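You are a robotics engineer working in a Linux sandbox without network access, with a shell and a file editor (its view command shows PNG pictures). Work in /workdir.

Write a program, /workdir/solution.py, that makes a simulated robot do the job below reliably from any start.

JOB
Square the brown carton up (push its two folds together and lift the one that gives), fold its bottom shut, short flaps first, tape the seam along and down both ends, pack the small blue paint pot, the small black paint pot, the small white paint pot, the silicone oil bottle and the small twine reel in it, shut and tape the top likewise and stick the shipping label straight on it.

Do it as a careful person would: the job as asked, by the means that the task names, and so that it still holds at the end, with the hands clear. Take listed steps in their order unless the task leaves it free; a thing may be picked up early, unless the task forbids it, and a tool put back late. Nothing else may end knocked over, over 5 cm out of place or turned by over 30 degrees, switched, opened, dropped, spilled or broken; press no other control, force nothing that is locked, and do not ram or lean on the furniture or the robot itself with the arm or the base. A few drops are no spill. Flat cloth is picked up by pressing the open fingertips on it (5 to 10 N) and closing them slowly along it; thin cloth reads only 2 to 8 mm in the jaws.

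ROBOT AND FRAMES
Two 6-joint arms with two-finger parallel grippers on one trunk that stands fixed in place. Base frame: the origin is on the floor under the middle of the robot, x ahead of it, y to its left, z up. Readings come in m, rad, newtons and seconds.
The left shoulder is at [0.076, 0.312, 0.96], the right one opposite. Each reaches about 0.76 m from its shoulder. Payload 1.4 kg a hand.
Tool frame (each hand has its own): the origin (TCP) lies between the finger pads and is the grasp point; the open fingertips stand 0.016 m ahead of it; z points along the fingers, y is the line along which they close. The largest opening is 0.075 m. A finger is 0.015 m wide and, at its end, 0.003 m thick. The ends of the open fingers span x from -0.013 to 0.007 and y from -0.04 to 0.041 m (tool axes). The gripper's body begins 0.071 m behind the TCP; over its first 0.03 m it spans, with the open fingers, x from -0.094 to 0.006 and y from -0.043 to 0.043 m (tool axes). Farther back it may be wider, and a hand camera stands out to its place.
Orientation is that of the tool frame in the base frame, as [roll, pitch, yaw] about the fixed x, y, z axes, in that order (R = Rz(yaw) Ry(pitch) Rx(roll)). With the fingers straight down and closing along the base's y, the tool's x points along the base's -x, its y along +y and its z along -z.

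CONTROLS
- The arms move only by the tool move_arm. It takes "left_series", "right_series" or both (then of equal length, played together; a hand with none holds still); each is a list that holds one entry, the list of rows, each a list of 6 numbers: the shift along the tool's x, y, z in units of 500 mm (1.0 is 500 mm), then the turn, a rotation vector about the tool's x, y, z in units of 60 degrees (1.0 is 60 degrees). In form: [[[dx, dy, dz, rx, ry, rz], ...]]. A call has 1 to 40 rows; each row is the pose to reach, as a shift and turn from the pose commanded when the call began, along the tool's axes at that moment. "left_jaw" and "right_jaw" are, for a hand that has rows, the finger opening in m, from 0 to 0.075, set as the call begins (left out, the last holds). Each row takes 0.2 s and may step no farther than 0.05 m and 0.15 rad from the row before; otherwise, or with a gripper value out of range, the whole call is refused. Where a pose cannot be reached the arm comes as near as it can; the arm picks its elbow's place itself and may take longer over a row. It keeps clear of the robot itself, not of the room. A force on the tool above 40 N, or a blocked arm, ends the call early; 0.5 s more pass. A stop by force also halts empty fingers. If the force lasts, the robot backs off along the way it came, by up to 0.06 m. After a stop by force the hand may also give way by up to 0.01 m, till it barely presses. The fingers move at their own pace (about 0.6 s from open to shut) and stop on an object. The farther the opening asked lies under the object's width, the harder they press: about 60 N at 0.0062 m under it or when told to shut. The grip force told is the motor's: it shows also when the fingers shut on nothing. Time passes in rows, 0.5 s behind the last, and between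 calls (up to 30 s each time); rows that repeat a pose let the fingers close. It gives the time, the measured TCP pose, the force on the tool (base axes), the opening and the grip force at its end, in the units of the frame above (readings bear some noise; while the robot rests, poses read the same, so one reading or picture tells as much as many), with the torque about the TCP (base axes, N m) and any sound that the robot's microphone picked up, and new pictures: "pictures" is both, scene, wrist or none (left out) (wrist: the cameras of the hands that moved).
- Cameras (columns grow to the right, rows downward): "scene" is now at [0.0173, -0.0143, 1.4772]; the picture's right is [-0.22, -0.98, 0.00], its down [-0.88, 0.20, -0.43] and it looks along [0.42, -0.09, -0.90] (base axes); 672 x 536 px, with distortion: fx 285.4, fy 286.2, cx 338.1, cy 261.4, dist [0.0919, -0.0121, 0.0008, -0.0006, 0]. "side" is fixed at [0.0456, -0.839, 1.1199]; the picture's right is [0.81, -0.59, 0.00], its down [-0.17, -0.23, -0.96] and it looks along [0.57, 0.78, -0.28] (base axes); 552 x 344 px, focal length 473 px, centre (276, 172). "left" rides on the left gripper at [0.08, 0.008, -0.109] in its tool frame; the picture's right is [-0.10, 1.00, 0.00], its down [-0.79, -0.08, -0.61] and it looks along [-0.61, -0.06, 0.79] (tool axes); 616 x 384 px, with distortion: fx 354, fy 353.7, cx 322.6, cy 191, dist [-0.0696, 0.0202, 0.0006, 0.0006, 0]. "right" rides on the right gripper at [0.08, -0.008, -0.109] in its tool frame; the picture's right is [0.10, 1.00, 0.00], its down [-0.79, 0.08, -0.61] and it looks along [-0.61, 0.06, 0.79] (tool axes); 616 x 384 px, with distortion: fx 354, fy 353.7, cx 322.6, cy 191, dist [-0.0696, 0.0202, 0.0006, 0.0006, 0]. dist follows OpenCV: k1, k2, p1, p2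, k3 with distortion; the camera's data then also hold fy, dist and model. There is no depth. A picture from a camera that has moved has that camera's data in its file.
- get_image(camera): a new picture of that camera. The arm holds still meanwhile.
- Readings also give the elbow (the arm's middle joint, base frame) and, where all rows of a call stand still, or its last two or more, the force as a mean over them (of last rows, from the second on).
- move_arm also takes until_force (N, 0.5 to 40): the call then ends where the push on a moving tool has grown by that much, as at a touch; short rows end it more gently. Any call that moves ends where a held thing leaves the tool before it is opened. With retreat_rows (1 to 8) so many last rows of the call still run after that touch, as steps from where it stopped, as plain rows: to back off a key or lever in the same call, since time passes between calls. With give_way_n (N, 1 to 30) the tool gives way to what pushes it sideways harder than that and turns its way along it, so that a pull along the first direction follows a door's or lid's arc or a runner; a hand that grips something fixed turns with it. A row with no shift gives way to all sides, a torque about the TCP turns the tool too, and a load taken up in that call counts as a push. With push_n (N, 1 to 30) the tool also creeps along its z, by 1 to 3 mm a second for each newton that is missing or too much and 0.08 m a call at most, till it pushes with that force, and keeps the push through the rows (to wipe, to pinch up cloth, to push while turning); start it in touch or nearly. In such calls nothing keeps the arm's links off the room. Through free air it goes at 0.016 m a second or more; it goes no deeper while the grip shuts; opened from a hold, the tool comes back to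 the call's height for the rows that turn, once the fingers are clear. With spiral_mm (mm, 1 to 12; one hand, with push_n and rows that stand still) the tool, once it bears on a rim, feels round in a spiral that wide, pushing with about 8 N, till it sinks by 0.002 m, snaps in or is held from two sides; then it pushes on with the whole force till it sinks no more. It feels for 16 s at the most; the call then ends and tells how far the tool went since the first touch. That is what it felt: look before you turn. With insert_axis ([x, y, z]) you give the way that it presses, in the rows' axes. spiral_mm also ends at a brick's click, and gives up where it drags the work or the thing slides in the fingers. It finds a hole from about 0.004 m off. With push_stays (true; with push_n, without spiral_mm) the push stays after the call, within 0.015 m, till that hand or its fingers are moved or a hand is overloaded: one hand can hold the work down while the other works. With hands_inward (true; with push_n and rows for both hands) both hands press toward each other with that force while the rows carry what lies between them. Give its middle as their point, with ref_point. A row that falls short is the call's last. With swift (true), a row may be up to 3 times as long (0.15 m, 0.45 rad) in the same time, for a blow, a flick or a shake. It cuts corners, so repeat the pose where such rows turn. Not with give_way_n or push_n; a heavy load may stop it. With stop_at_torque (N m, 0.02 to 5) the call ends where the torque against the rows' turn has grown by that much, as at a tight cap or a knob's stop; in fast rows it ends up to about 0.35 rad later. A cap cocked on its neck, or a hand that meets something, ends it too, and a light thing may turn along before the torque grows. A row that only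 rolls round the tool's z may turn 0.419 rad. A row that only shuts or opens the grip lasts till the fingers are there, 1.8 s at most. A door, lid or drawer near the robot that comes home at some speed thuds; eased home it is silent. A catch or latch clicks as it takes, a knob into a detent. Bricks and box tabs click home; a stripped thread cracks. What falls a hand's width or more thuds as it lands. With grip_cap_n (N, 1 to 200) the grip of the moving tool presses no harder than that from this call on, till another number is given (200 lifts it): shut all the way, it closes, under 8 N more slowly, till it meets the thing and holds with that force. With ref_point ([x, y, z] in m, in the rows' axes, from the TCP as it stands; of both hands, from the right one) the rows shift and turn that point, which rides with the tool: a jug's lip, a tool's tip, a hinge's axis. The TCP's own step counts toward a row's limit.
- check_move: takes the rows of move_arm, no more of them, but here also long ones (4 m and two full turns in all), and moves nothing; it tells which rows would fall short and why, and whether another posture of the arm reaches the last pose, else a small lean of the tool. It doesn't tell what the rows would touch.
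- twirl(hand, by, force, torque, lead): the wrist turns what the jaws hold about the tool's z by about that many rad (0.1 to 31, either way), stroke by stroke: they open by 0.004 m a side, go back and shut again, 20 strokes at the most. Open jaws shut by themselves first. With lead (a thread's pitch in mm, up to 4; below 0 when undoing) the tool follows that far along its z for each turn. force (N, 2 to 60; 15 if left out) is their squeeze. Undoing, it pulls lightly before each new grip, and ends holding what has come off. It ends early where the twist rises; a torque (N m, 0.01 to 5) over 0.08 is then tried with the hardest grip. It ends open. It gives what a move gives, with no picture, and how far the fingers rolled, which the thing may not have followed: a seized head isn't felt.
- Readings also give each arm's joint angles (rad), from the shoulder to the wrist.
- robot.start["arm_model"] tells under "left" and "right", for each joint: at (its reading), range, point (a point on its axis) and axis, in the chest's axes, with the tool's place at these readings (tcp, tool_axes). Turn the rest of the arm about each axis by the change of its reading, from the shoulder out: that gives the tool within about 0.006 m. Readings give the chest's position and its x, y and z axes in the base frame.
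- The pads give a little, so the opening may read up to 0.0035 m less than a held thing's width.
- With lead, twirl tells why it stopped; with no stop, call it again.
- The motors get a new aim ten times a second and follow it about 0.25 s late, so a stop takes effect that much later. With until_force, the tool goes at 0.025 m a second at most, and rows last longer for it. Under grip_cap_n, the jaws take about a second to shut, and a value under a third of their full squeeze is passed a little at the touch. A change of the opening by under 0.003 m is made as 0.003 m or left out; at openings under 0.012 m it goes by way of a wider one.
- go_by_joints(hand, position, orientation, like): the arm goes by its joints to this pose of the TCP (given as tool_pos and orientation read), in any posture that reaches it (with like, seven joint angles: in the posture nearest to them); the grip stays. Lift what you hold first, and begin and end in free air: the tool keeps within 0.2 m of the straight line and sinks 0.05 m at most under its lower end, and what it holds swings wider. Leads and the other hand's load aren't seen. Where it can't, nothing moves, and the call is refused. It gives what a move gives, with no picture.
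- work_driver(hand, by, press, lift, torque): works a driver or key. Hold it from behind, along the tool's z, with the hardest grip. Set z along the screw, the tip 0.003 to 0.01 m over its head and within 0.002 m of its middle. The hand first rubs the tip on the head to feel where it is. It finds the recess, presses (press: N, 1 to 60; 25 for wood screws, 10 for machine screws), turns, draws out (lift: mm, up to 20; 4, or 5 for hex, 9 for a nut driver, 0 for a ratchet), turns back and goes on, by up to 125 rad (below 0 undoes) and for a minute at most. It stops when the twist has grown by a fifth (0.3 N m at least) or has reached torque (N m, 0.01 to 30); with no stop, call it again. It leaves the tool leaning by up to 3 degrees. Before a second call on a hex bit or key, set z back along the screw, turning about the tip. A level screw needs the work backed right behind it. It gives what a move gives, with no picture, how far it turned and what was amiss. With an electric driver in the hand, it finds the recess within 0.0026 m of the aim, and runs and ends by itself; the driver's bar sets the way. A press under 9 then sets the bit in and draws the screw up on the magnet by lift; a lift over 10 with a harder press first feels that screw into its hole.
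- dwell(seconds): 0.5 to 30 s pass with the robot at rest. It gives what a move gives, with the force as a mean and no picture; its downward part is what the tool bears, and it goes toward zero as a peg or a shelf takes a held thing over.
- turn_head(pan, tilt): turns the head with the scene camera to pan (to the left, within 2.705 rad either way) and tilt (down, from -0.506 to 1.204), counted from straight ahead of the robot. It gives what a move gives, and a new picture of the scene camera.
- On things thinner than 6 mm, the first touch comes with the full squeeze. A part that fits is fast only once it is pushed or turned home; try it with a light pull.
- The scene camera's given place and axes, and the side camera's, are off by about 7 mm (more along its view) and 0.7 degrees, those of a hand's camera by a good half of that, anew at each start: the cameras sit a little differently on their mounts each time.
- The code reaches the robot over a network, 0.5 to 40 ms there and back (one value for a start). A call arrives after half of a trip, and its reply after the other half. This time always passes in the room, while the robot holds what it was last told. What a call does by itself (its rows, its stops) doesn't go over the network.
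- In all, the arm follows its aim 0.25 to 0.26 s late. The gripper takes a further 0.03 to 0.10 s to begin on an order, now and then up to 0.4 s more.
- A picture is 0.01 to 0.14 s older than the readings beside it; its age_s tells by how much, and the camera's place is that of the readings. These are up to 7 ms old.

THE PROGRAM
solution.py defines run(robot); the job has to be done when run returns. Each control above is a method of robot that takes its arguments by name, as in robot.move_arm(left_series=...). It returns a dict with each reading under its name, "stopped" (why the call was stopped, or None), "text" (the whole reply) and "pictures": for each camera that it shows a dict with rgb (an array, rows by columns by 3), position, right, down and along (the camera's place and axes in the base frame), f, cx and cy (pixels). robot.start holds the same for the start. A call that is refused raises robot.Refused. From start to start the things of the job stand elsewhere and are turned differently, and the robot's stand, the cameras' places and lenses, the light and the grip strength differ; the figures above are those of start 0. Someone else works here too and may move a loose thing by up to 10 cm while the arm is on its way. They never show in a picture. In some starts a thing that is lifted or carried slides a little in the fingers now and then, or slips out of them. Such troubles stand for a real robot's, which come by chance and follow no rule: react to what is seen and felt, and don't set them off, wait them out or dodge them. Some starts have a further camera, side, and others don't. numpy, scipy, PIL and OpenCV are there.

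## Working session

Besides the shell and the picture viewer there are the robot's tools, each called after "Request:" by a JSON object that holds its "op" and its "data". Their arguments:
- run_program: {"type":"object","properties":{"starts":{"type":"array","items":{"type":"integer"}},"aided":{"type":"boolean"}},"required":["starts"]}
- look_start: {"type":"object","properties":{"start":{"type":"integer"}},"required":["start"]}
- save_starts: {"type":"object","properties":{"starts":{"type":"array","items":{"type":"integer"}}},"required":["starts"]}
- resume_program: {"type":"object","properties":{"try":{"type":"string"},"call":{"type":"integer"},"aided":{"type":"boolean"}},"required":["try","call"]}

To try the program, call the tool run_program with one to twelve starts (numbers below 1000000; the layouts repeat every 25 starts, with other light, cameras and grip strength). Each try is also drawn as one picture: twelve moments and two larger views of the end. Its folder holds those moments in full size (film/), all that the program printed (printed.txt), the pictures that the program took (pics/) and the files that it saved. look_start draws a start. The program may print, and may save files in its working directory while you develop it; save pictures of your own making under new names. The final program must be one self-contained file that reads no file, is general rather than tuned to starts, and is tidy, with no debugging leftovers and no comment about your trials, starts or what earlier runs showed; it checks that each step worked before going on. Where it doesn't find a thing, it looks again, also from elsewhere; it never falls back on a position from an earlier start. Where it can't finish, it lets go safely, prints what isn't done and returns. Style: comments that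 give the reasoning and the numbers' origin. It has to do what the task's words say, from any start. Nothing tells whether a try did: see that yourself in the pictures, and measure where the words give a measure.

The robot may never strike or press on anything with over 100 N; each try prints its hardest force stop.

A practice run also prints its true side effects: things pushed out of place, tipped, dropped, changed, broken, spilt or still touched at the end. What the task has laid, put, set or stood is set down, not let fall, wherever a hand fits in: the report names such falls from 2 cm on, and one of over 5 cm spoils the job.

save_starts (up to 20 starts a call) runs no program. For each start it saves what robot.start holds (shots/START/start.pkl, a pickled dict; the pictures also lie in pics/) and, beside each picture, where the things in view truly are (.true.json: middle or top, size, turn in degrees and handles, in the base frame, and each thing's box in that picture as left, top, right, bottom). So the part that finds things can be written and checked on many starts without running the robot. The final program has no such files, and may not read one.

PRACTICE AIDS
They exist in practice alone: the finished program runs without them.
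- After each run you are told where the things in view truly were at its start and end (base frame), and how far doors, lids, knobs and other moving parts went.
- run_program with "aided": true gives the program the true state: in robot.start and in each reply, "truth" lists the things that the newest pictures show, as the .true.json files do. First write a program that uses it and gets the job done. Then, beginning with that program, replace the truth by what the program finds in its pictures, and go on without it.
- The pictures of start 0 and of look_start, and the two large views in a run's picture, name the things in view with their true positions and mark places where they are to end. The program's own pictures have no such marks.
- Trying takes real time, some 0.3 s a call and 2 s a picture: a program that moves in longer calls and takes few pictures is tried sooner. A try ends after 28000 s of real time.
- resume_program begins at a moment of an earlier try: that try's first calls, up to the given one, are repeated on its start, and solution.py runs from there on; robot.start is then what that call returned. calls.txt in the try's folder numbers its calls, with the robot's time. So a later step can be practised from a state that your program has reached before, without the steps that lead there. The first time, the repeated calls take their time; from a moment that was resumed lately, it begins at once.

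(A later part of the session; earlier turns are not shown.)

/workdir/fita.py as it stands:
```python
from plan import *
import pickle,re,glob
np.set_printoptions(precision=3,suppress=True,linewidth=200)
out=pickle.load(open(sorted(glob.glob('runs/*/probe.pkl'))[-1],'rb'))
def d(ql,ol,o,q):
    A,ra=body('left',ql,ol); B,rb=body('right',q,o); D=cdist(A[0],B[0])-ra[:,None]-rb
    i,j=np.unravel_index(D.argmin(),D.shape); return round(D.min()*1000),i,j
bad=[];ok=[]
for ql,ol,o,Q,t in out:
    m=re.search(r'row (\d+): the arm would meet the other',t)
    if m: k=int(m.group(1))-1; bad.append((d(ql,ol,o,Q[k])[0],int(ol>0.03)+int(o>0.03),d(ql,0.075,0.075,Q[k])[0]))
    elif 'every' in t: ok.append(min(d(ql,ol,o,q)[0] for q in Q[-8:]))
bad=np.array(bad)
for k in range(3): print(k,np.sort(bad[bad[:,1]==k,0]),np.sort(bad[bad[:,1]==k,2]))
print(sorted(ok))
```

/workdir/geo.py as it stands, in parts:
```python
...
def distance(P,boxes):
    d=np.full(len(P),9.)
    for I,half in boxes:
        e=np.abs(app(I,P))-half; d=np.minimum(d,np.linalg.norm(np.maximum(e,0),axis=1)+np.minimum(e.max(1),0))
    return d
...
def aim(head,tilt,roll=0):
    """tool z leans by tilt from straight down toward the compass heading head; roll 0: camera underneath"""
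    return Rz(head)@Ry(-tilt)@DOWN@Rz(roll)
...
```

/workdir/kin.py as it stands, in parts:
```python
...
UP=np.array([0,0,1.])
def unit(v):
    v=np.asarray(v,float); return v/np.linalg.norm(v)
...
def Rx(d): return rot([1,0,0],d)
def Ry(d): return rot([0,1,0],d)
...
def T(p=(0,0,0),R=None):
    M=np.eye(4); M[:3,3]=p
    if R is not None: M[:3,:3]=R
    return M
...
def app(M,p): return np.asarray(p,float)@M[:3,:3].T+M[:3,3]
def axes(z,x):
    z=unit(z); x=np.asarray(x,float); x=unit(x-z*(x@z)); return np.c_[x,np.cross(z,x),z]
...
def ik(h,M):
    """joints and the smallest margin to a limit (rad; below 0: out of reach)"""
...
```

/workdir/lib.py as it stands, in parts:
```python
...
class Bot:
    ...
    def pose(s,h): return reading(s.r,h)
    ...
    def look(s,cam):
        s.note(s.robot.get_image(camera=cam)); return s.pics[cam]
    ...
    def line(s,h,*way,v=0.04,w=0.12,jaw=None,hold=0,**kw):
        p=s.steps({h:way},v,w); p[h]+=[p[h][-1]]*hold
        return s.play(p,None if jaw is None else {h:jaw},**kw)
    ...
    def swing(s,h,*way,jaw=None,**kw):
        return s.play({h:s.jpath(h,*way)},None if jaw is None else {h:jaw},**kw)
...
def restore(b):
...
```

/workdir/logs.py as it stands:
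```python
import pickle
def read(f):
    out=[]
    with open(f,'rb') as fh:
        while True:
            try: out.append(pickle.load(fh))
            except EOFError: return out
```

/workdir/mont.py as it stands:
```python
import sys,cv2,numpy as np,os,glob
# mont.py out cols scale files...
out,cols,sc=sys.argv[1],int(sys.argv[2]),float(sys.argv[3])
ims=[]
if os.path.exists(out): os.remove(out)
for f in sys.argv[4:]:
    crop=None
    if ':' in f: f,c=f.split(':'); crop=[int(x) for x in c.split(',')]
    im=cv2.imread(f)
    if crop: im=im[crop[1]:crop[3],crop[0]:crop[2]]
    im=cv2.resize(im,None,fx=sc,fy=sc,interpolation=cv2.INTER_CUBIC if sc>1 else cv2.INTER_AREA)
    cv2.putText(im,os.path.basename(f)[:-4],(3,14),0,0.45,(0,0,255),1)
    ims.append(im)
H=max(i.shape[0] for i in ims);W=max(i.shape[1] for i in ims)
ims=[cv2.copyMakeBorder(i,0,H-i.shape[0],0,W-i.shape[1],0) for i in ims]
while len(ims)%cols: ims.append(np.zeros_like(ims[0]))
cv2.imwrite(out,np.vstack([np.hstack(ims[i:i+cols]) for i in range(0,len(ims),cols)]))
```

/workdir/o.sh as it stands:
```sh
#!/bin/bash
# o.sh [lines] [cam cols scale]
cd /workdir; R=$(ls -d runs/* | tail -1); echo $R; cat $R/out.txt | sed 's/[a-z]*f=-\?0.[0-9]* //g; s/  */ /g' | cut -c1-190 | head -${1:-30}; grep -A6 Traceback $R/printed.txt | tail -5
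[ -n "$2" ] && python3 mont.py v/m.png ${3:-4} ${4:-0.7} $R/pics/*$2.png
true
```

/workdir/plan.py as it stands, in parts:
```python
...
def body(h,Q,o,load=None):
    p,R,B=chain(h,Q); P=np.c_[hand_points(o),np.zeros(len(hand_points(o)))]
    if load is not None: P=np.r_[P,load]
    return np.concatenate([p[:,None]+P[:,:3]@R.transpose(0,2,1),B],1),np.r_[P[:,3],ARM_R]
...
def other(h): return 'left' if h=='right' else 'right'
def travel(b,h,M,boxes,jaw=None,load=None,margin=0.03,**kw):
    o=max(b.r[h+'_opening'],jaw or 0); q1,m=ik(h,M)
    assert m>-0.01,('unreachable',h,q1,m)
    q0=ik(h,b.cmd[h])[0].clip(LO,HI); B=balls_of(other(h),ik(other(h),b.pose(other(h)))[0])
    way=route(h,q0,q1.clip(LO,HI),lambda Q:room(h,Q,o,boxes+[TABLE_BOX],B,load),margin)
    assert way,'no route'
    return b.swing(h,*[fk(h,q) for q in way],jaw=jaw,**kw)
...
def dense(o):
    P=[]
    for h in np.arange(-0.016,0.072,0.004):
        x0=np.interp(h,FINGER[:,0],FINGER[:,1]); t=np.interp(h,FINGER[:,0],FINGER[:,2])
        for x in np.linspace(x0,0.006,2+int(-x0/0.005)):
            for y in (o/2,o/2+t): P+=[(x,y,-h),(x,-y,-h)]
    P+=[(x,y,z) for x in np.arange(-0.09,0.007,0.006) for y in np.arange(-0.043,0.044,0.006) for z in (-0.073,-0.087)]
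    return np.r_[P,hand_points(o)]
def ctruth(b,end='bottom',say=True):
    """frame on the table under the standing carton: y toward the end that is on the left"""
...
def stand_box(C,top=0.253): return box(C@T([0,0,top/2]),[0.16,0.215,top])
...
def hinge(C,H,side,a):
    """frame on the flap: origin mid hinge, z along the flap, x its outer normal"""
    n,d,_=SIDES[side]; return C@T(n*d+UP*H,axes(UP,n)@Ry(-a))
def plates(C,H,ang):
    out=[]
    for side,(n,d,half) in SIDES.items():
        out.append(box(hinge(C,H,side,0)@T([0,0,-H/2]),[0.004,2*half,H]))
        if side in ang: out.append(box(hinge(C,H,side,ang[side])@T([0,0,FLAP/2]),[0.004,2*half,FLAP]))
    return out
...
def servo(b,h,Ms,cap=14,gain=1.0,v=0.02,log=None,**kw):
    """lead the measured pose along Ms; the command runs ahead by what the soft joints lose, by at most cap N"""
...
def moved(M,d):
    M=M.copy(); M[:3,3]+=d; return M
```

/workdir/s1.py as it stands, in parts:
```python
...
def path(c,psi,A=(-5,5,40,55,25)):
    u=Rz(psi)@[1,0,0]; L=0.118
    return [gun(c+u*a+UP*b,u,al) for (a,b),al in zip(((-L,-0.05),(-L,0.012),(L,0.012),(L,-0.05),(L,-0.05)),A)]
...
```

Request:
{"op": "resume_program", "data": {"try": "runs/036_start15", "call": 177, "aided": true}}

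```text
start 15: the program ran to its end; ended at 269 s after 154 calls; force stops 0; side effects: none; picture: runs/037_start15/film.png
truly, at the start (base frame, m): brown carton middle [0.475, -0.122, 0.742], turned -90.0 degrees; small blue paint pot middle [0.383, 0.095, 0.776], turned 95.0 degrees; brown carton inside top [0.43, -0.122, 0.821], turned -90.0 degrees; small black paint pot middle [0.366, 0.171, 0.776], turned 103.0 degrees; small white paint pot middle [0.349, 0.247, 0.776], turned 111.0 degrees; silicone oil bottle middle [0.454, 0.144, 0.783], turned 103.0 degrees; small twine reel middle [0.434, 0.232, 0.772], turned -77.0 degrees; shipping label middle [0.589, 0.14, 0.815], turned -90.0 degrees; brown carton left bottom flap middle [0.389, -0.094, 0.748], turned to 0.0 degrees (shut 90.0, open 0.0); brown carton front bottom flap middle [0.385, -0.122, 0.742], turned to 0.0 degrees (shut 90.0, open 0.0); brown carton left wall middle [0.475, -0.094, 0.748], turned to 2.0 degrees (shut 90.0, open 0.0); brown carton back bottom flap middle [0.385, -0.277, 0.751], turned to 0.0 degrees (shut 90.0, open 0.0); brown carton right bottom flap middle [0.389, -0.305, 0.744], turned to -0.0 degrees (shut 90.0, open 0.0); brown carton back wall middle [0.475, -0.277, 0.751], turned to 178.0 degrees (shut 90.0, open 0.0); brown carton right wall middle [0.475, -0.305, 0.744], turned to 2.0 degrees (shut 90.0, open 0.0); brown carton left top flap middle [0.561, -0.094, 0.748], turned to 0.0 degrees (shut 90.0, open 0.0)
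truly, at the end (base frame, m): brown carton middle [0.336, -0.116, 0.869], turned -60.0 degrees; small blue paint pot middle [0.383, 0.095, 0.776], turned 95.0 degrees; brown carton inside top [0.405, -0.077, 0.914], turned -60.0 degrees; small black paint pot middle [0.366, 0.171, 0.776], turned 103.0 degrees; small white paint pot middle [0.349, 0.247, 0.776], turned 111.0 degrees; silicone oil bottle middle [0.454, 0.144, 0.783], turned 103.0 degrees; small twine reel middle [0.434, 0.232, 0.772], turned -77.0 degrees; shipping label middle [0.589, 0.14, 0.815], turned -90.0 degrees; brown carton back bottom flap middle [0.477, -0.041, 0.959], turned to -1.2 degrees (shut 90.0, open 0.0); brown carton left bottom flap middle [0.369, -0.017, 0.934], turned to 62.0 degrees (shut 90.0, open 0.0); brown carton right bottom flap middle [0.459, -0.171, 0.955], turned to 1.2 degrees (shut 90.0, open 0.0); brown carton front bottom flap middle [0.336, -0.116, 0.959], turned to 0.4 degrees (shut 90.0, open 0.0); brown carton back wall middle [0.476, -0.041, 0.869], turned to 91.9 degrees (shut 90.0, open 0.0); brown carton left wall middle [0.353, 0.014, 0.869], turned to 88.1 degrees (shut 90.0, open 0.0); brown carton right wall middle [0.46, -0.171, 0.869], turned to 88.1 degrees (shut 90.0, open 0.0); brown carton back top flap middle [0.475, -0.041, 0.779], turned to 1.2 degrees (shut 90.0, open 0.0)
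truly, parts that move: brown carton left bottom flap turns from 90 (shut) to 0 (open) degrees: 0 at the start, -0.5 to 131.9 on the way, 62 at the end; brown carton front bottom flap turns from 90 (shut) to 0 (open) degrees: 0 at the start, -2.2 to 1.2 on the way, 0.4 at the end; brown carton left wall turns from 90 (shut) to 0 (open) degrees: 2 at the start, 2 to 90.5 on the way, 88.1 at the end; brown carton back bottom flap turns from 90 (shut) to 0 (open) degrees: 0 at the start, -1.2 to 0 on the way, -1.2 at the end; brown carton right bottom flap turns from 90 (shut) to 0 (open) degrees: -0 at the start, -0 to 3.7 on the way, 1.2 at the end; brown carton back wall turns from 90 (shut) to 0 (open) degrees: 178 at the start, 89.5 to 178 on the way, 91.9 at the end; brown carton right wall turns from 90 (shut) to 0 (open) degrees: 2 at the start, 2 to 90.5 on the way, 88.1 at the end; brown carton left top flap turns from 90 (shut) to 0 (open) degrees: 0 at the start, -0.1 to 0 on the way, -0.1 at the end
```

```bash
cd /workdir; ./o.sh 50; python3 fita.py
```

```text
runs/037_start15
 C [ 0.41 -0.136 0.916] 27 bb=-1.2 fb=-1.4 lb=66.5 rb=1.4 bt=1.3 lw=87.4 rw=87.4
 C [ 0.41 -0.135 0.916] 28 bb=-1.2 fb=-1.4 lb=66.5 rb=1.3 bt=1.3 lw=87.3 rw=87.3
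 r off [ 2. 12. 16.] F [-0.1, 0.0, 11.5]
 C [ 0.402 -0.078 0.923] 29 bb=-1.2 fb=1.2 lb=64.4 rb=1.3 lw=90.5 rw=90.5
 C [ 0.402 -0.075 0.923] 29 bb=-1.2 fb=1.2 lb=64.3 rb=1.3 lw=90.4 rw=90.4
 C [ 0.406 -0.079 0.916] 30 bb=-1.2 lb=62.0 rb=1.2 lw=88.1 rw=88.1
 C [ 0.406 -0.079 0.916] 30 bb=-1.2 lb=62.0 rb=1.2 lw=88.1 rw=88.1
0 [-8 -5 -5  0  1  2] [-22 -14 -13  -6   0   3]
1 [-12  -7  -7  -5  -4  -2   2   3   3   3   4   4   5   6] [-14 -12  -8  -7  -7  -6  -2   1   2   3   3   3   5   6]
2 [-14   2   5] [-14   2   5]
[-7, -1, 0, 1, 1, 1, 1, 1, 1, 2, 2, 2, 2, 2, 2, 2, 2, 2, 2, 2, 2, 2, 2, 2, 2, 2, 2, 2, 2, 2, 2, 2, 2, 2, 2, 2, 3, 3, 3, 3, 3, 3, 3, 3, 3, 4, 4, 4, 4, 4, 4, 4, 5, 5, 5, 5, 6, 6, 6, 6, 6, 6, 6, 7, 7, 7, 7, 8, 8, 9, 10, 10, 10, 11, 11, 11, 12, 12, 13, 14, 17, 19, 20, 21, 22, 23, 27, 30, 30]
```

```bash
cd /workdir; cat > fold.py <<'E'
from lib import *
from plan import *
L,R_='left','right'
FL=0.078
def on(C,H,side,a,R,at,r,s=0,gap=0.002): return T(app(hinge(C,H,side,a),[gap,s,r]),R)@T(-np.array(at))
def press_edge(C,H,side,a,R,toe,along,d=0.018,s=0):
    """the finger's side bears on the flap's edge d from the toe, till the flap lies along it and the toe takes over"""
    toe=np.array(toe); Hn=hinge(C,H,side,a); v=Hn[:3,:3].T@R@unit(along)*d
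    if v[0]<0: return on(C,H,side,a,R,toe+unit(along)*d,FL,s,0)
    v0=hinge(C,H,side,0)[:3,:3].T@R@unit(along)*d
    return on(C,H,side,a,R,toe,FL-np.hypot(v0[0],v0[2]),s-v0[1],0)
def clear(b,h,Ms,o,obst,tag=''):
    Q=np.array([ik(h,M)[0] for M in Ms]); D=dense(o); D=D[D[:,2]<-0.008]
    c=min(distance(app(M,D),obst).min() for M in Ms)
    g=other(h); A,ra=body(g,ik(g,b.pose(g))[0],b.r[g+'_opening']); B,rb=body(h,Q,o)
    k=min((cdist(A[0],x)-ra[:,None]-rb).min() for x in B)
    print(f'   {tag}: joints {min(ik(h,M)[1] for M in Ms):.2f} card {c*1000:.0f} other {k*1000:.0f}'); return Ms
def close_flaps(b,H,end,start=0):
    h=R_; C=ctruth(b,end); rel=lambda R:C[:3,:3]@R
    longs=lambda **k:plates(C,H,dict(dict(near=0,far=0),**k))
    if start<=0:
        R=rel(axes(Rx(-15)@Ry(-15)@[0,0,-1],[-0.15,-1,0])); P=lambda a:press_edge(C,H,'right',a,R,TOE,[-0.63,0,-0.78],0.02)
        travel(b,h,moved(P(0),UP*0.04),[stand_box(C,H+FL)],jaw=0,margin=0.015)
        servo(b,h,clear(b,h,[moved(P(0),UP*0.012)]+[P(a) for a in range(0,89,8)],0,longs(),'right flap'),cap=9); C=ctruth(b,end); b.look('side')
        R=rel(aim(-75,50,-90)); P=lambda a,**k:on(C,H,'left',a,R,[-0.003,0,0.016],0.055,s=-0.01,**k)
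        travel(b,L,P(0,gap=0.03),[stand_box(C,H+FL)],jaw=0,margin=0.015)
        servo(b,L,clear(b,L,[P(0,gap=0.012)]+[P(a) for a in range(0,89,8)],0,longs(),'left flap'),cap=8); C=ctruth(b,end); b.look('side')
    if start<=1:
        M=b.pose(h); b.line(h,moved(M,rel(np.array([0,-0.015,0.05]))),moved(M,rel(np.array([0,-0.02,0.1])))); C=ctruth(b,end)
        R=rel(aim(0,18)); P=lambda a,**k:on(C,H,'right',a,R,[-0.003,-0.039,0.016],0.067,s=-0.005,**k)
        b.line(h,moved(P(45),UP*0.05),jaw=0.075)
        servo(b,h,clear(b,h,[moved(P(45),UP*0.015)]+[P(a) for a in (45,52,60,68,76,84,90,92)],0.075,longs(),'span'),cap=9); C=ctruth(b,end); b.look('side')
        M=b.pose(L); b.line(L,moved(M,UP*0.01),moved(M,rel(np.array([-0.01,0.1,0.09])))); servo(b,h,[P(94)]*2,cap=15); C=ctruth(b,end); b.look('side')
    if start<=2:
        R=rel(aim(-55,60,0)); P=lambda a:press_edge(C,H,'far',a,R,HEEL,[0,0,-1],0.025,s=0.075)
        travel(b,L,moved(P(0),UP*0.035),[stand_box(C,H+FL)],margin=0.012)
        servo(b,L,clear(b,L,[moved(P(0),UP*0.012)]+[P(a) for a in range(0,41,8)],0,plates(C,H,dict(near=0)),'far flap'),cap=14); C=ctruth(b,end); b.look('side')
        M=b.pose(h); b.line(h,M@T([0,0,-0.04]),M@T([0,0,-0.11])); b.swing(h,moved(b.cmd[h],[0,-0.12,0]),jaw=0); C=ctruth(b,end)
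        servo(b,L,clear(b,L,[P(a) for a in (48,56,64,72,80,88,95,100)],0,plates(C,H,dict(near=0)),'far flap'),cap=14); C=ctruth(b,end); b.look('side')
    if start<=3:
        R=rel(aim(0,20,0)); P=lambda a,**k:on(C,H,'near',a,R,TOE,0.062,s=0.04,**k)
        travel(b,h,P(0,gap=0.04),[stand_box(C,H+FL)],jaw=0,margin=0.015)
        servo(b,h,clear(b,h,[P(0,gap=0.012)]+[P(a) for a in range(0,97,8)],0,plates(C,H,{}),'near flap'),cap=12); C=ctruth(b,end); b.look('side')
        b.line(h,moved(b.pose(h),[-0.02,0,0.1])); b.line(L,moved(b.pose(L),[0,0.03,0.1])); C=ctruth(b,end); b.look('side')
E
cat > solution.py <<'E'
import sys; sys.path.insert(0,'/workdir')
from fold import *
def run(robot):
    sys.stdout=open('out.txt','w',buffering=1)
    b=Bot(robot); restore(b); H=0.177; h='right'
    close_flaps(b,H,'bottom')
E
grep -n "get_image" runs/036_start15/calls.txt | sed -n '18,30p' | cut -c1-80; python3 -c "
import logs
for e in logs.read('runs/036_start15/log.pkl')[:8]: print(e['n'],e['r']['time'],e['r']['right_tool_pos'])"; sed -n '128,140p' runs/036_start15/calls.txt | cut -c1-70
```

```text
47:47 47.2 s get_image
49:49 47.9 s get_image
51:51 49.0 s get_image
53:53 50.1 s get_image
55:55 51.5 s get_image
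57:57 52.8 s get_image
60:60 61.0 s get_image
62:62 62.5 s get_image
63:63 62.5 s get_image
65:65 63.6 s get_image
66:66 63.6 s get_image
68:68 65.0 s get_image
69:69 65.0 s get_image
1 135.4 [0.4274, -0.2241, 1.0252]
2 136.4 [0.446, -0.2206, 0.9753]
3 137.9 [0.4452, -0.2202, 0.9733]
4 139.4 [0.4494, -0.2878, 0.9741]
5 140.7 [0.4469, -0.2891, 0.9707]
6 141.6 [0.4265, -0.2953, 1.0186]
7 145.1 [0.3883, -0.051, 1.0352]
8 146.0 [0.3838, -0.0478, 0.9998]
128 134.2 s get_image
129 135.4 s move_arm
130 136.4 s move_arm
131 137.9 s move_arm
132 139.4 s move_arm
133 140.7 s move_arm
134 141.6 s move_arm
135 141.6 s get_image
136 145.1 s move_arm
137 146.0 s move_arm
138 146.7 s move_arm
139 147.6 s move_arm
140 148.4 s move_arm
```

```bash
cd /workdir && ls && cat solution.py && cat fold.py
```

```text
__pycache__
dry.py
e_fold.py
e_hand.py
e_stand.py
fita.py
fitb.py
fold.py
geo.py
kin.py
lib.py
logs.py
mont.py
o.sh
pics
plan.py
runs
s1.py
s2.py
s3.py
s4.py
s5.py
s6.py
s7.py
s8.py
s9.py
shots
solution.py
start0
stiff.py
t1.py
top.py
tr.py
v
vis.py
import sys; sys.path.insert(0,'/workdir')
from fold import *
def run(robot):
    sys.stdout=open('out.txt','w',buffering=1)
    b=Bot(robot); restore(b); H=0.177; h='right'
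    close_flaps(b,H,'bottom')
from lib import *
from plan import *
L,R_='left','right'
FL=0.078
def on(C,H,side,a,R,at,r,s=0,gap=0.002): return T(app(hinge(C,H,side,a),[gap,s,r]),R)@T(-np.array(at))
def press_edge(C,H,side,a,R,toe,along,d=0.018,s=0):
    """the finger's side bears on the flap's edge d from the toe, till the flap lies along it and the toe takes over"""
    toe=np.array(toe); Hn=hinge(C,H,side,a); v=Hn[:3,:3].T@R@unit(along)*d
    if v[0]<0: return on(C,H,side,a,R,toe+unit(along)*d,FL,s,0)
    v0=hinge(C,H,side,0)[:3,:3].T@R@unit(along)*d
    return on(C,H,side,a,R,toe,FL-np.hypot(v0[0],v0[2]),s-v0[1],0)
def clear(b,h,Ms,o,obst,tag=''):
    Q=np.array([ik(h,M)[0] for M in Ms]); D=dense(o); D=D[D[:,2]<-0.008]
    c=min(distance(app(M,D),obst).min() for M in Ms)
    g=other(h); A,ra=body(g,ik(g,b.pose(g))[0],b.r[g+'_opening']); B,rb=body(h,Q,o)
    k=min((cdist(A[0],x)-ra[:,None]-rb).min() for x in B)
    print(f'   {tag}: joints {min(ik(h,M)[1] for M in Ms):.2f} card {c*1000:.0f} other {k*1000:.0f}'); return Ms
def close_flaps(b,H,end,start=0):
    h=R_; C=ctruth(b,end); rel=lambda R:C[:3,:3]@R
    longs=lambda **k:plates(C,H,dict(dict(near=0,far=0),**k))
    if start<=0:
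        R=rel(axes(Rx(-15)@Ry(-15)@[0,0,-1],[-0.15,-1,0])); P=lambda a:press_edge(C,H,'right',a,R,TOE,[-0.63,0,-0.78],0.02)
        travel(b,h,moved(P(0),UP*0.04),[stand_box(C,H+FL)],jaw=0,margin=0.015)
        servo(b,h,clear(b,h,[moved(P(0),UP*0.012)]+[P(a) for a in range(0,89,8)],0,longs(),'right flap'),cap=9); C=ctruth(b,end); b.look('side')
        R=rel(aim(-75,50,-90)); P=lambda a,**k:on(C,H,'left',a,R,[-0.003,0,0.016],0.055,s=-0.01,**k)
        travel(b,L,P(0,gap=0.03),[stand_box(C,H+FL)],jaw=0,margin=0.015)
        servo(b,L,clear(b,L,[P(0,gap=0.012)]+[P(a) for a in range(0,89,8)],0,longs(),'left flap'),cap=8); C=ctruth(b,end); b.look('side')
    if start<=1:
        M=b.pose(h); b.line(h,moved(M,rel(np.array([0,-0.015,0.05]))),moved(M,rel(np.array([0,-0.02,0.1])))); C=ctruth(b,end)
        R=rel(aim(0,18)); P=lambda a,**k:on(C,H,'right',a,R,[-0.003,-0.039,0.016],0.067,s=-0.005,**k)
        b.line(h,moved(P(45),UP*0.05),jaw=0.075)
        servo(b,h,clear(b,h,[moved(P(45),UP*0.015)]+[P(a) for a in (45,52,60,68,76,84,90,92)],0.075,longs(),'span'),cap=9); C=ctruth(b,end); b.look('side')
        M=b.pose(L); b.line(L,moved(M,UP*0.01),moved(M,rel(np.array([-0.01,0.1,0.09])))); servo(b,h,[P(94)]*2,cap=15); C=ctruth(b,end); b.look('side')
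    if start<=2:
        R=rel(aim(-55,60,0)); P=lambda a:press_edge(C,H,'far',a,R,HEEL,[0,0,-1],0.025,s=0.075)
        travel(b,L,moved(P(0),UP*0.035),[stand_box(C,H+FL)],margin=0.012)
        servo(b,L,clear(b,L,[moved(P(0),UP*0.012)]+[P(a) for a in range(0,41,8)],0,plates(C,H,dict(near=0)),'far flap'),cap=14); C=ctruth(b,end); b.look('side')
        M=b.pose(h); b.line(h,M@T([0,0,-0.04]),M@T([0,0,-0.11])); b.swing(h,moved(b.cmd[h],[0,-0.12,0]),jaw=0); C=ctruth(b,end)
        servo(b,L,clear(b,L,[P(a) for a in (48,56,64,72,80,88,95,100)],0,plates(C,H,dict(near=0)),'far flap'),cap=14); C=ctruth(b,end); b.look('side')
    if start<=3:
        R=rel(aim(0,20,0)); P=lambda a,**k:on(C,H,'near',a,R,TOE,0.062,s=0.04,**k)
        travel(b,h,P(0,gap=0.04),[stand_box(C,H+FL)],jaw=0,margin=0.015)
        servo(b,h,clear(b,h,[P(0,gap=0.012)]+[P(a) for a in range(0,97,8)],0,plates(C,H,{}),'near flap'),cap=12); C=ctruth(b,end); b.look('side')
        b.line(h,moved(b.pose(h),[-0.02,0,0.1])); b.line(L,moved(b.pose(L),[0,0.03,0.1])); C=ctruth(b,end); b.look('side')
```

```bash
cd /workdir && cat kin.py lib.py geo.py
```

```text
import numpy as np
from scipy.spatial.transform import Rotation as Rot
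SIDE={'left':-1,'right':1}
SH_Z=0.96; R0=0.02; L1=0.264; L2=0.25224; BEND=0.2402; L3=0.074
TCP=np.array([0.044,0,0.166])
LO=np.array([-2.583,-1.536,0.035,-1.536,0.035,-2.059]); HI=np.array([3.019,2.059,3.054,1.536,3.107,2.059])
UP=np.array([0,0,1.])
def unit(v):
    v=np.asarray(v,float); return v/np.linalg.norm(v)
def rot(axis,deg): return Rot.from_rotvec(unit(axis)*np.radians(deg)).as_matrix()
def Rx(d): return rot([1,0,0],d)
def Ry(d): return rot([0,1,0],d)
def Rz(d): return rot([0,0,1],d)
def T(p=(0,0,0),R=None):
    M=np.eye(4); M[:3,3]=p
    if R is not None: M[:3,:3]=R
    return M
def inv(M): return T(-M[:3,:3].T@M[:3,3],M[:3,:3].T)
def app(M,p): return np.asarray(p,float)@M[:3,:3].T+M[:3,3]
def axes(z,x):
    z=unit(z); x=np.asarray(x,float); x=unit(x-z*(x@z)); return np.c_[x,np.cross(z,x),z]
DOWN=np.diag([-1.,1,-1])
def links(h,q):
    s=SIDE[h]; az=s*q[0]; e=np.array([np.cos(az),np.sin(az),0]); t=np.array([-e[1],e[0],0])
    d=lambda a:np.cos(a)*e+np.sin(a)*UP
    sh=np.array([0.06,-0.3*s,SH_Z])+R0*e
    a=np.pi/2-q[1]; el=sh+L1*d(a); w5=el+L2*d(a-q[2]+BEND); l=d(a-q[2]-q[3]); w6=w5+L3*l
    R=np.c_[np.cross(t,l),t,l]@Rx(np.degrees(s*(q[4]-np.pi/2)))@Rz(np.degrees(s*q[5]))
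    return sh,el,w5,w6,T(w6+R@TCP,R)
def fk(h,q): return links(h,q)[4]
def ik(h,M):
    """joints and the smallest margin to a limit (rad; below 0: out of reach)"""
    s=SIDE[h]; R=M[:3,:3]; w6=M[:3,3]-R@TCP-[0.06,-0.3*s,SH_Z]
    az=np.arctan2(w6[1],w6[0]); e=np.array([np.cos(az),np.sin(az),0]); t=np.array([-e[1],e[0],0])
    z=R[:,2]; ph=np.arctan2(z[2],z@e)
    if ph>np.pi/2: ph-=2*np.pi
    l=np.cos(ph)*e+np.sin(ph)*UP
    r=w6@e-R0-L3*np.cos(ph); zz=w6[2]-L3*np.sin(ph); d=np.hypot(r,zz)
    c=(d*d-L1*L1-L2*L2)/(2*L1*L2); b=np.arccos(np.clip(c,-1,1))
    a=np.arctan2(zz,r)+np.arctan2(L2*np.sin(b),L1+L2*np.cos(b))
    N=np.c_[np.cross(t,l),t,l].T@R
    q=np.array([s*az,np.pi/2-a,b+BEND,a-b-BEND-ph,np.pi/2+s*np.arctan2(-N[1,2],N[2,2]),s*np.arctan2(-N[0,1],N[0,0])])
    m=min((q-LO).min(),(HI-q).min(),(L1+L2-0.005-d)*10)
    return q,m
def jac(h,q):
    M=fk(h,q); J=np.zeros((6,6))
    for i in range(6):
        d=np.zeros(6); d[i]=1e-5; N=fk(h,q+d)
        J[:3,i]=(N[:3,3]-M[:3,3])/1e-5; J[3:,i]=Rot.from_matrix(N[:3,:3]@M[:3,:3].T).as_rotvec()/1e-5
    return J
import numpy as np, time, os, cv2, json, pickle
from kin import *
np.set_printoptions(precision=3,suppress=True,linewidth=200)
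HANDS=('left','right')
def reading(r,h): return T(r[h+'_tool_pos'],Rot.from_euler('xyz',r[h+'_orientation']).as_matrix())
def gap(A,B):
    return np.linalg.norm(A[:3,3]-B[:3,3]),np.linalg.norm(Rot.from_matrix(A[:3,:3].T@B[:3,:3]).as_rotvec())
def blend(A,B,u):
    rv=Rot.from_matrix(A[:3,:3].T@B[:3,:3]).as_rotvec()
    return T(A[:3,3]*(1-u)+B[:3,3]*u,A[:3,:3]@Rot.from_rotvec(rv*u).as_matrix())
def moved(M,d):
    M=M.copy(); M[:3,3]+=d; return M
class Bot:
    def __init__(s,robot):
        s.robot=robot; s.r=robot.start; s.truth={}; s.pics={}; s.n=0; s.shorts=0
        s.note(s.r)
        s.cmd={h:reading(s.r,h) for h in HANDS}
    def note(s,r):
        if 'left_tool_pos' in r: s.r=r
        for t in r.get('truth') or []: s.truth[t['name']]=t
        s.pics.update(r.get('pictures') or {})
        return r
    def pose(s,h): return reading(s.r,h)
    def force(s,h): return np.array(s.r[h+'_ft_force'])
    def look(s,cam):
        s.note(s.robot.get_image(camera=cam)); return s.pics[cam]
    def head(s,pan,tilt):
        s.note(s.robot.turn_head(pan=pan,tilt=tilt)); return s.pics['scene']
    def play(s,paths,jaws=None,**kw):
        """paths: hand -> list of row poses"""
        n=max(len(p) for p in paths.values())
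        paths={h:list(p)+[p[-1]]*(n-len(p)) for h,p in paths.items()}
        pics=kw.pop('pictures',None)
        for i in range(0,n,40):
            a=dict(kw)
            if pics and i+40>=n: a['pictures']=pics
            for h,p in paths.items():
                I=inv(s.cmd[h]); rows=[]
                for M in p[i:i+40]:
                    D=I@M; rows.append([float(x) for x in np.r_[D[:3,3]/0.5,Rot.from_matrix(D[:3,:3]).as_rotvec()/(np.pi/3)]])
                a[h+'_series']=[rows]
                if jaws and h in jaws and i==0: a[h+'_jaw']=float(jaws[h])
            r=s.note(s.robot.move_arm(**a)); s.n+=1
            for h,p in paths.items():
                short=[k for k in r if k.startswith(h+' hand')]
                if short:
                    print('  SHORT',h,r[short[0]]); s.shorts+=1
                    if s.shorts>4: raise RuntimeError('short')
                s.cmd[h]=s.pose(h) if (r['stopped'] or short) else p[i:i+40][-1]
            with open('log.pkl','ab') as f: pickle.dump(dict(n=s.n,cmd={h:s.cmd[h].copy() for h in HANDS},r={k:v for k,v in r.items() if k!='pictures'},moved=list(paths)),f)
            if r['stopped']: print('  STOP',r['stopped'][:95]); break
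        return r
    def steps(s,ways,v=0.04,w=0.12):
        """ways: hand -> way points (equal number); rows played together"""
        out={h:[] for h in ways}; last={h:s.cmd[h] for h in ways}
        for k in range(len(next(iter(ways.values())))):
            n=max(int(np.ceil(max(g[0]/v,g[1]/w,1e-6))) for g in (gap(last[h],ways[h][k]) for h in ways))
            for h in ways:
                out[h]+=[blend(last[h],ways[h][k],(i+1)/n) for i in range(n)]; last[h]=ways[h][k]
        return out
    def line(s,h,*way,v=0.04,w=0.12,jaw=None,hold=0,**kw):
        p=s.steps({h:way},v,w); p[h]+=[p[h][-1]]*hold
        return s.play(p,None if jaw is None else {h:jaw},**kw)
    def both(s,L,R,v=0.04,w=0.12,jaws=None,**kw):
        return s.play(s.steps({'left':L,'right':R},v,w),jaws,**kw)
    def jpath(s,h,*way,v=0.045,w=0.14):
        out=[]; q0=np.clip(ik(h,s.cmd[h])[0],LO,HI); last=s.cmd[h]
        for M in way:
            q1,m=ik(h,M)
            if m<0: print('  UNREACHABLE',h,M[:3,3],q1,m)
            q1=np.clip(q1,LO+0.005,HI-0.005)
            fine=[fk(h,q0+(q1-q0)*u) for u in np.linspace(0,1,200)]
            for a,b in zip(fine,fine[1:]):
                d,t=gap(last,b)
                if d>v or t>w: out.append(a); last=a
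            out.append(fine[-1]); last=fine[-1]; q0=q1
        return out
    def swing(s,h,*way,jaw=None,**kw):
        return s.play({h:s.jpath(h,*way)},None if jaw is None else {h:jaw},**kw)
    def grip(s,h,jaw,rows=3,**kw): return s.play({h:[s.cmd[h]]*rows},{h:jaw},**kw)
    def show(s,h,tag=''):
        M=s.pose(h); C=s.cmd[h]
        print(f"[{s.n}] t{s.r['time']} {tag} {h} p",M[:3,3],'err',np.round((M[:3,3]-C[:3,3])*1000,1),np.round(np.degrees(Rot.from_matrix(M[:3,:3]@C[:3,:3].T).as_rotvec()),1),'F',s.r[h+'_ft_force'],'o',s.r[h+'_opening'],s.r[h+'_finger_force'],s.r.get('sound',''))
CAM={'left':([0.08,0.008,-0.109],[-0.10,1,0],[-0.61,-0.06,0.79]),'right':([0.08,-0.008,-0.109],[0.10,1,0],[-0.61,0.06,0.79])}
def cam_in_tool(h):
    p,r,a=CAM[h]; return T(p,axes(a,r))
def view_pose(h,eye,target,row=-0.25):
    """tool poses that put the hand camera at eye looking at target: the one with the best margin"""
    best=None
    for a in range(0,360,10):
        R=axes(np.subtract(target,eye),[0.01,1,0.02])@Rz(a)@Rx(np.degrees(row))
        M=T(eye,R)@inv(cam_in_tool(h)); q,m=ik(h,M)
        low=min(app(M,p)[2] for p in ([0,0.04,0.016],[0,-0.04,0.016],[-0.094,0.05,-0.07],[-0.094,-0.05,-0.07],[0.1,0,-0.11]))
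        sc=min(m,0.15)+min(low,0.86)
        if m>0 and (best is None or sc>best[0]): best=(sc,M,low)
    return best

def carton(b,cam='scene'):
    if cam: b.truth={}; b.look(cam)
    t=b.truth; c=t.get('brown carton',{})
    print('   carton',c.get('centre'),c.get('yaw'),c.get('tilt'),' '.join(f"{''.join(w[0] for w in n.split()[2:])}={v['now']}" for n,v in sorted(t.items(),key=lambda x:x[0].split()[::-1]) if 'now' in v))
def settle(b,h,M,n=1,**kw):
    for i in range(n):
        q=ik(h,b.cmd[h])[0]+ik(h,M)[0]-ik(h,b.pose(h))[0]
        b.line(h,fk(h,np.clip(q,LO+0.005,HI-0.005)),**kw)
def gun_truth(b,cam='scene'):
    b.truth.pop('red tape gun',0); b.look(cam); t=b.truth.get('red tape gun'); print('   gun',t and (t['centre'],t['handles'],t['yaw'],t['tilt']))
    if t: 
        d=np.subtract(t['centre'],t['handles'][0]); yaw=t['yaw']
        if d@(Rz(yaw)@[1,0,0])<0: yaw+=180
        return T(t['handles'][0],Rz(yaw))
def restore(b):
    import glob, logs
    t=b.r['time']
    if t==0: return
    for f in sorted(glob.glob('/workdir/runs/*/log.pkl'))[::-1]:
        L=[e for e in logs.read(f) if e['r']['time']<=t+0.01]
        if L and all(np.allclose(L[-1]['r'][h+'_tool_pos'],b.r[h+'_tool_pos'],atol=0.0015) for h in HANDS):
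            b.cmd=L[-1]['cmd']; print('restored from',f); return
    print('NOT RESTORED')
from kin import *
TABLE=0.74
# height over the TCP, farthest -x, thickness
FINGER=np.array([(-0.016,-0.012,0.003),(0,-0.022,0.007),(0.02,-0.038,0.012),(0.04,-0.058,0.018),(0.05,-0.075,0.023),(0.058,-0.097,0.028),(0.071,-0.097,0.028)])
def hand_points(o):
    P=[]
    for h in (-0.016,-0.008,0,0.01,0.02,0.03,0.04,0.05,0.058,0.071):
        x0=np.interp(h,FINGER[:,0],FINGER[:,1]); t=np.interp(h,FINGER[:,0],FINGER[:,2])
        for x in np.linspace(x0,0.006,2+int(-x0/0.025)):
            for y in (o/2,o/2+t): P+=[(x,y,-h),(x,-y,-h)]
    for x in (-0.088,-0.057,-0.025,0.006):
        for y in (-0.043,0,0.043): P+=[(x,y,-0.073),(x,y,-0.087)]
    for h in (0.105,0.125,0.145):
        for a in np.arange(8)*np.pi/4: P.append((-0.044+0.03*np.cos(a),0.03*np.sin(a),-h))
    P+=[(-0.095,y,-0.108) for y in (-0.015,0.015)]+[(x,0,-0.112) for x in (0.01,0.035,0.06)]
    P+=[(0.086+dx,dy,-0.117+dz) for dx,dz in ((0.017,0),(-0.017,0),(0,0.017),(0,-0.017)) for dy in (-0.02,0.02)]
    return np.array(P)
def arm_balls(h,q):
    sh,el,w5,w6,M=links(h,q); l=unit(w6-w5); t=np.cross(UP,unit((w5-sh)*[1,1,0]+1e-9)); x5=np.cross(t,l)
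    B=[(w6,0.036),(w6-0.05*x5,0.036),(w5,0.045),(w5-0.04*x5+0.03*l,0.035)]+[(el+(w5-el)*u,0.05) for u in (0,0.25,0.5,0.75)]+[(sh+(el-sh)*u,0.055) for u in (0.33,0.66)]
    return np.array([b[0] for b in B]),np.array([b[1] for b in B])
def box(M,size): return (inv(M),np.asarray(size,float)/2)
def distance(P,boxes):
    d=np.full(len(P),9.)
    for I,half in boxes:
        e=np.abs(app(I,P))-half; d=np.minimum(d,np.linalg.norm(np.maximum(e,0),axis=1)+np.minimum(e.max(1),0))
    return d
def clearance(h,M,o,boxes,skip=0.0,q=None):
    P=hand_points(o); P=P[P[:,2]<=0.0161-skip]
    if q is None: q=ik(h,M)[0]
    C,r=arm_balls(h,q)
    return min(distance(app(M,P),boxes).min(),(distance(C,boxes)-r).min())
def aim(head,tilt,roll=0):
    """tool z leans by tilt from straight down toward the compass heading head; roll 0: camera underneath"""
    return Rz(head)@Ry(-tilt)@DOWN@Rz(roll)
KP=np.array([80,80,80,10,10,10.])
def pressed(h,M,F,at=(0,0,0)):
    q=ik(h,M)[0]; F=np.asarray(F,float)
    return fk(h,q+jac(h,q).T@np.r_[F,np.cross(M[:3,:3]@np.asarray(at,float),F)]/KP)
ROLLER=np.array([0.234,-0.032,0]); GUN_COM=np.array([0.115,0.012,0]); GUN_W=3.7
def gun_grip(beta,rev,gx=0.03,gz=-0.002):
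    z=np.array([np.sin(np.radians(beta)),0,-np.cos(np.radians(beta))])
    return T([gx,0,gz],axes(z,[1 if rev else -1,0,0.0]))
def gun_at(c,u,al):
    a=np.radians(al); x=-UP*np.cos(a)-u*np.sin(a); y=-u*np.cos(a)+UP*np.sin(a)
    R=np.c_[x,y,np.cross(x,y)]; return T(c-R@ROLLER,R)
def loaded(h,M,g): return pressed(h,M,[0,0,GUN_W],app(inv(g),GUN_COM))
HL,HW,HH,FLAP=0.1055,0.078,0.0505,0.076
def carton_boxes(C,top=0,bottom=0):
    """carton frame: x along the seam's normal (width), y along the seam, z from bottom to top; walls and straight flaps as thin plates"""
    z0=-HH-(FLAP if bottom==0 else 0); z1=HH+(FLAP if top==0 else 0); m=(z0+z1)/2; hgt=z1-z0
    return [box(C@T([s*HW,0,m]),[0.003,2*HL,hgt]) for s in (1,-1)]+[box(C@T([0,s*HL,m]),[2*HW,0.003,hgt]) for s in (1,-1)]
TABLE_BOX=box(T([0.7,0,0.64]),[0.8,1.6,0.2])
def flap_grip(end,normal,s,gamma,flip,depth=0.018):
    n=np.array(normal,float); a=np.array([0,0,-end*1.]); t=np.cross(n,a)
    p=n*(HL if normal[1] else HW)+t*s-a*(HH+FLAP-depth)
    z=a*np.cos(np.radians(gamma))+t*np.sin(np.radians(gamma))
    return T(p,np.c_[np.cross(n*flip,z),n*flip,z])
```

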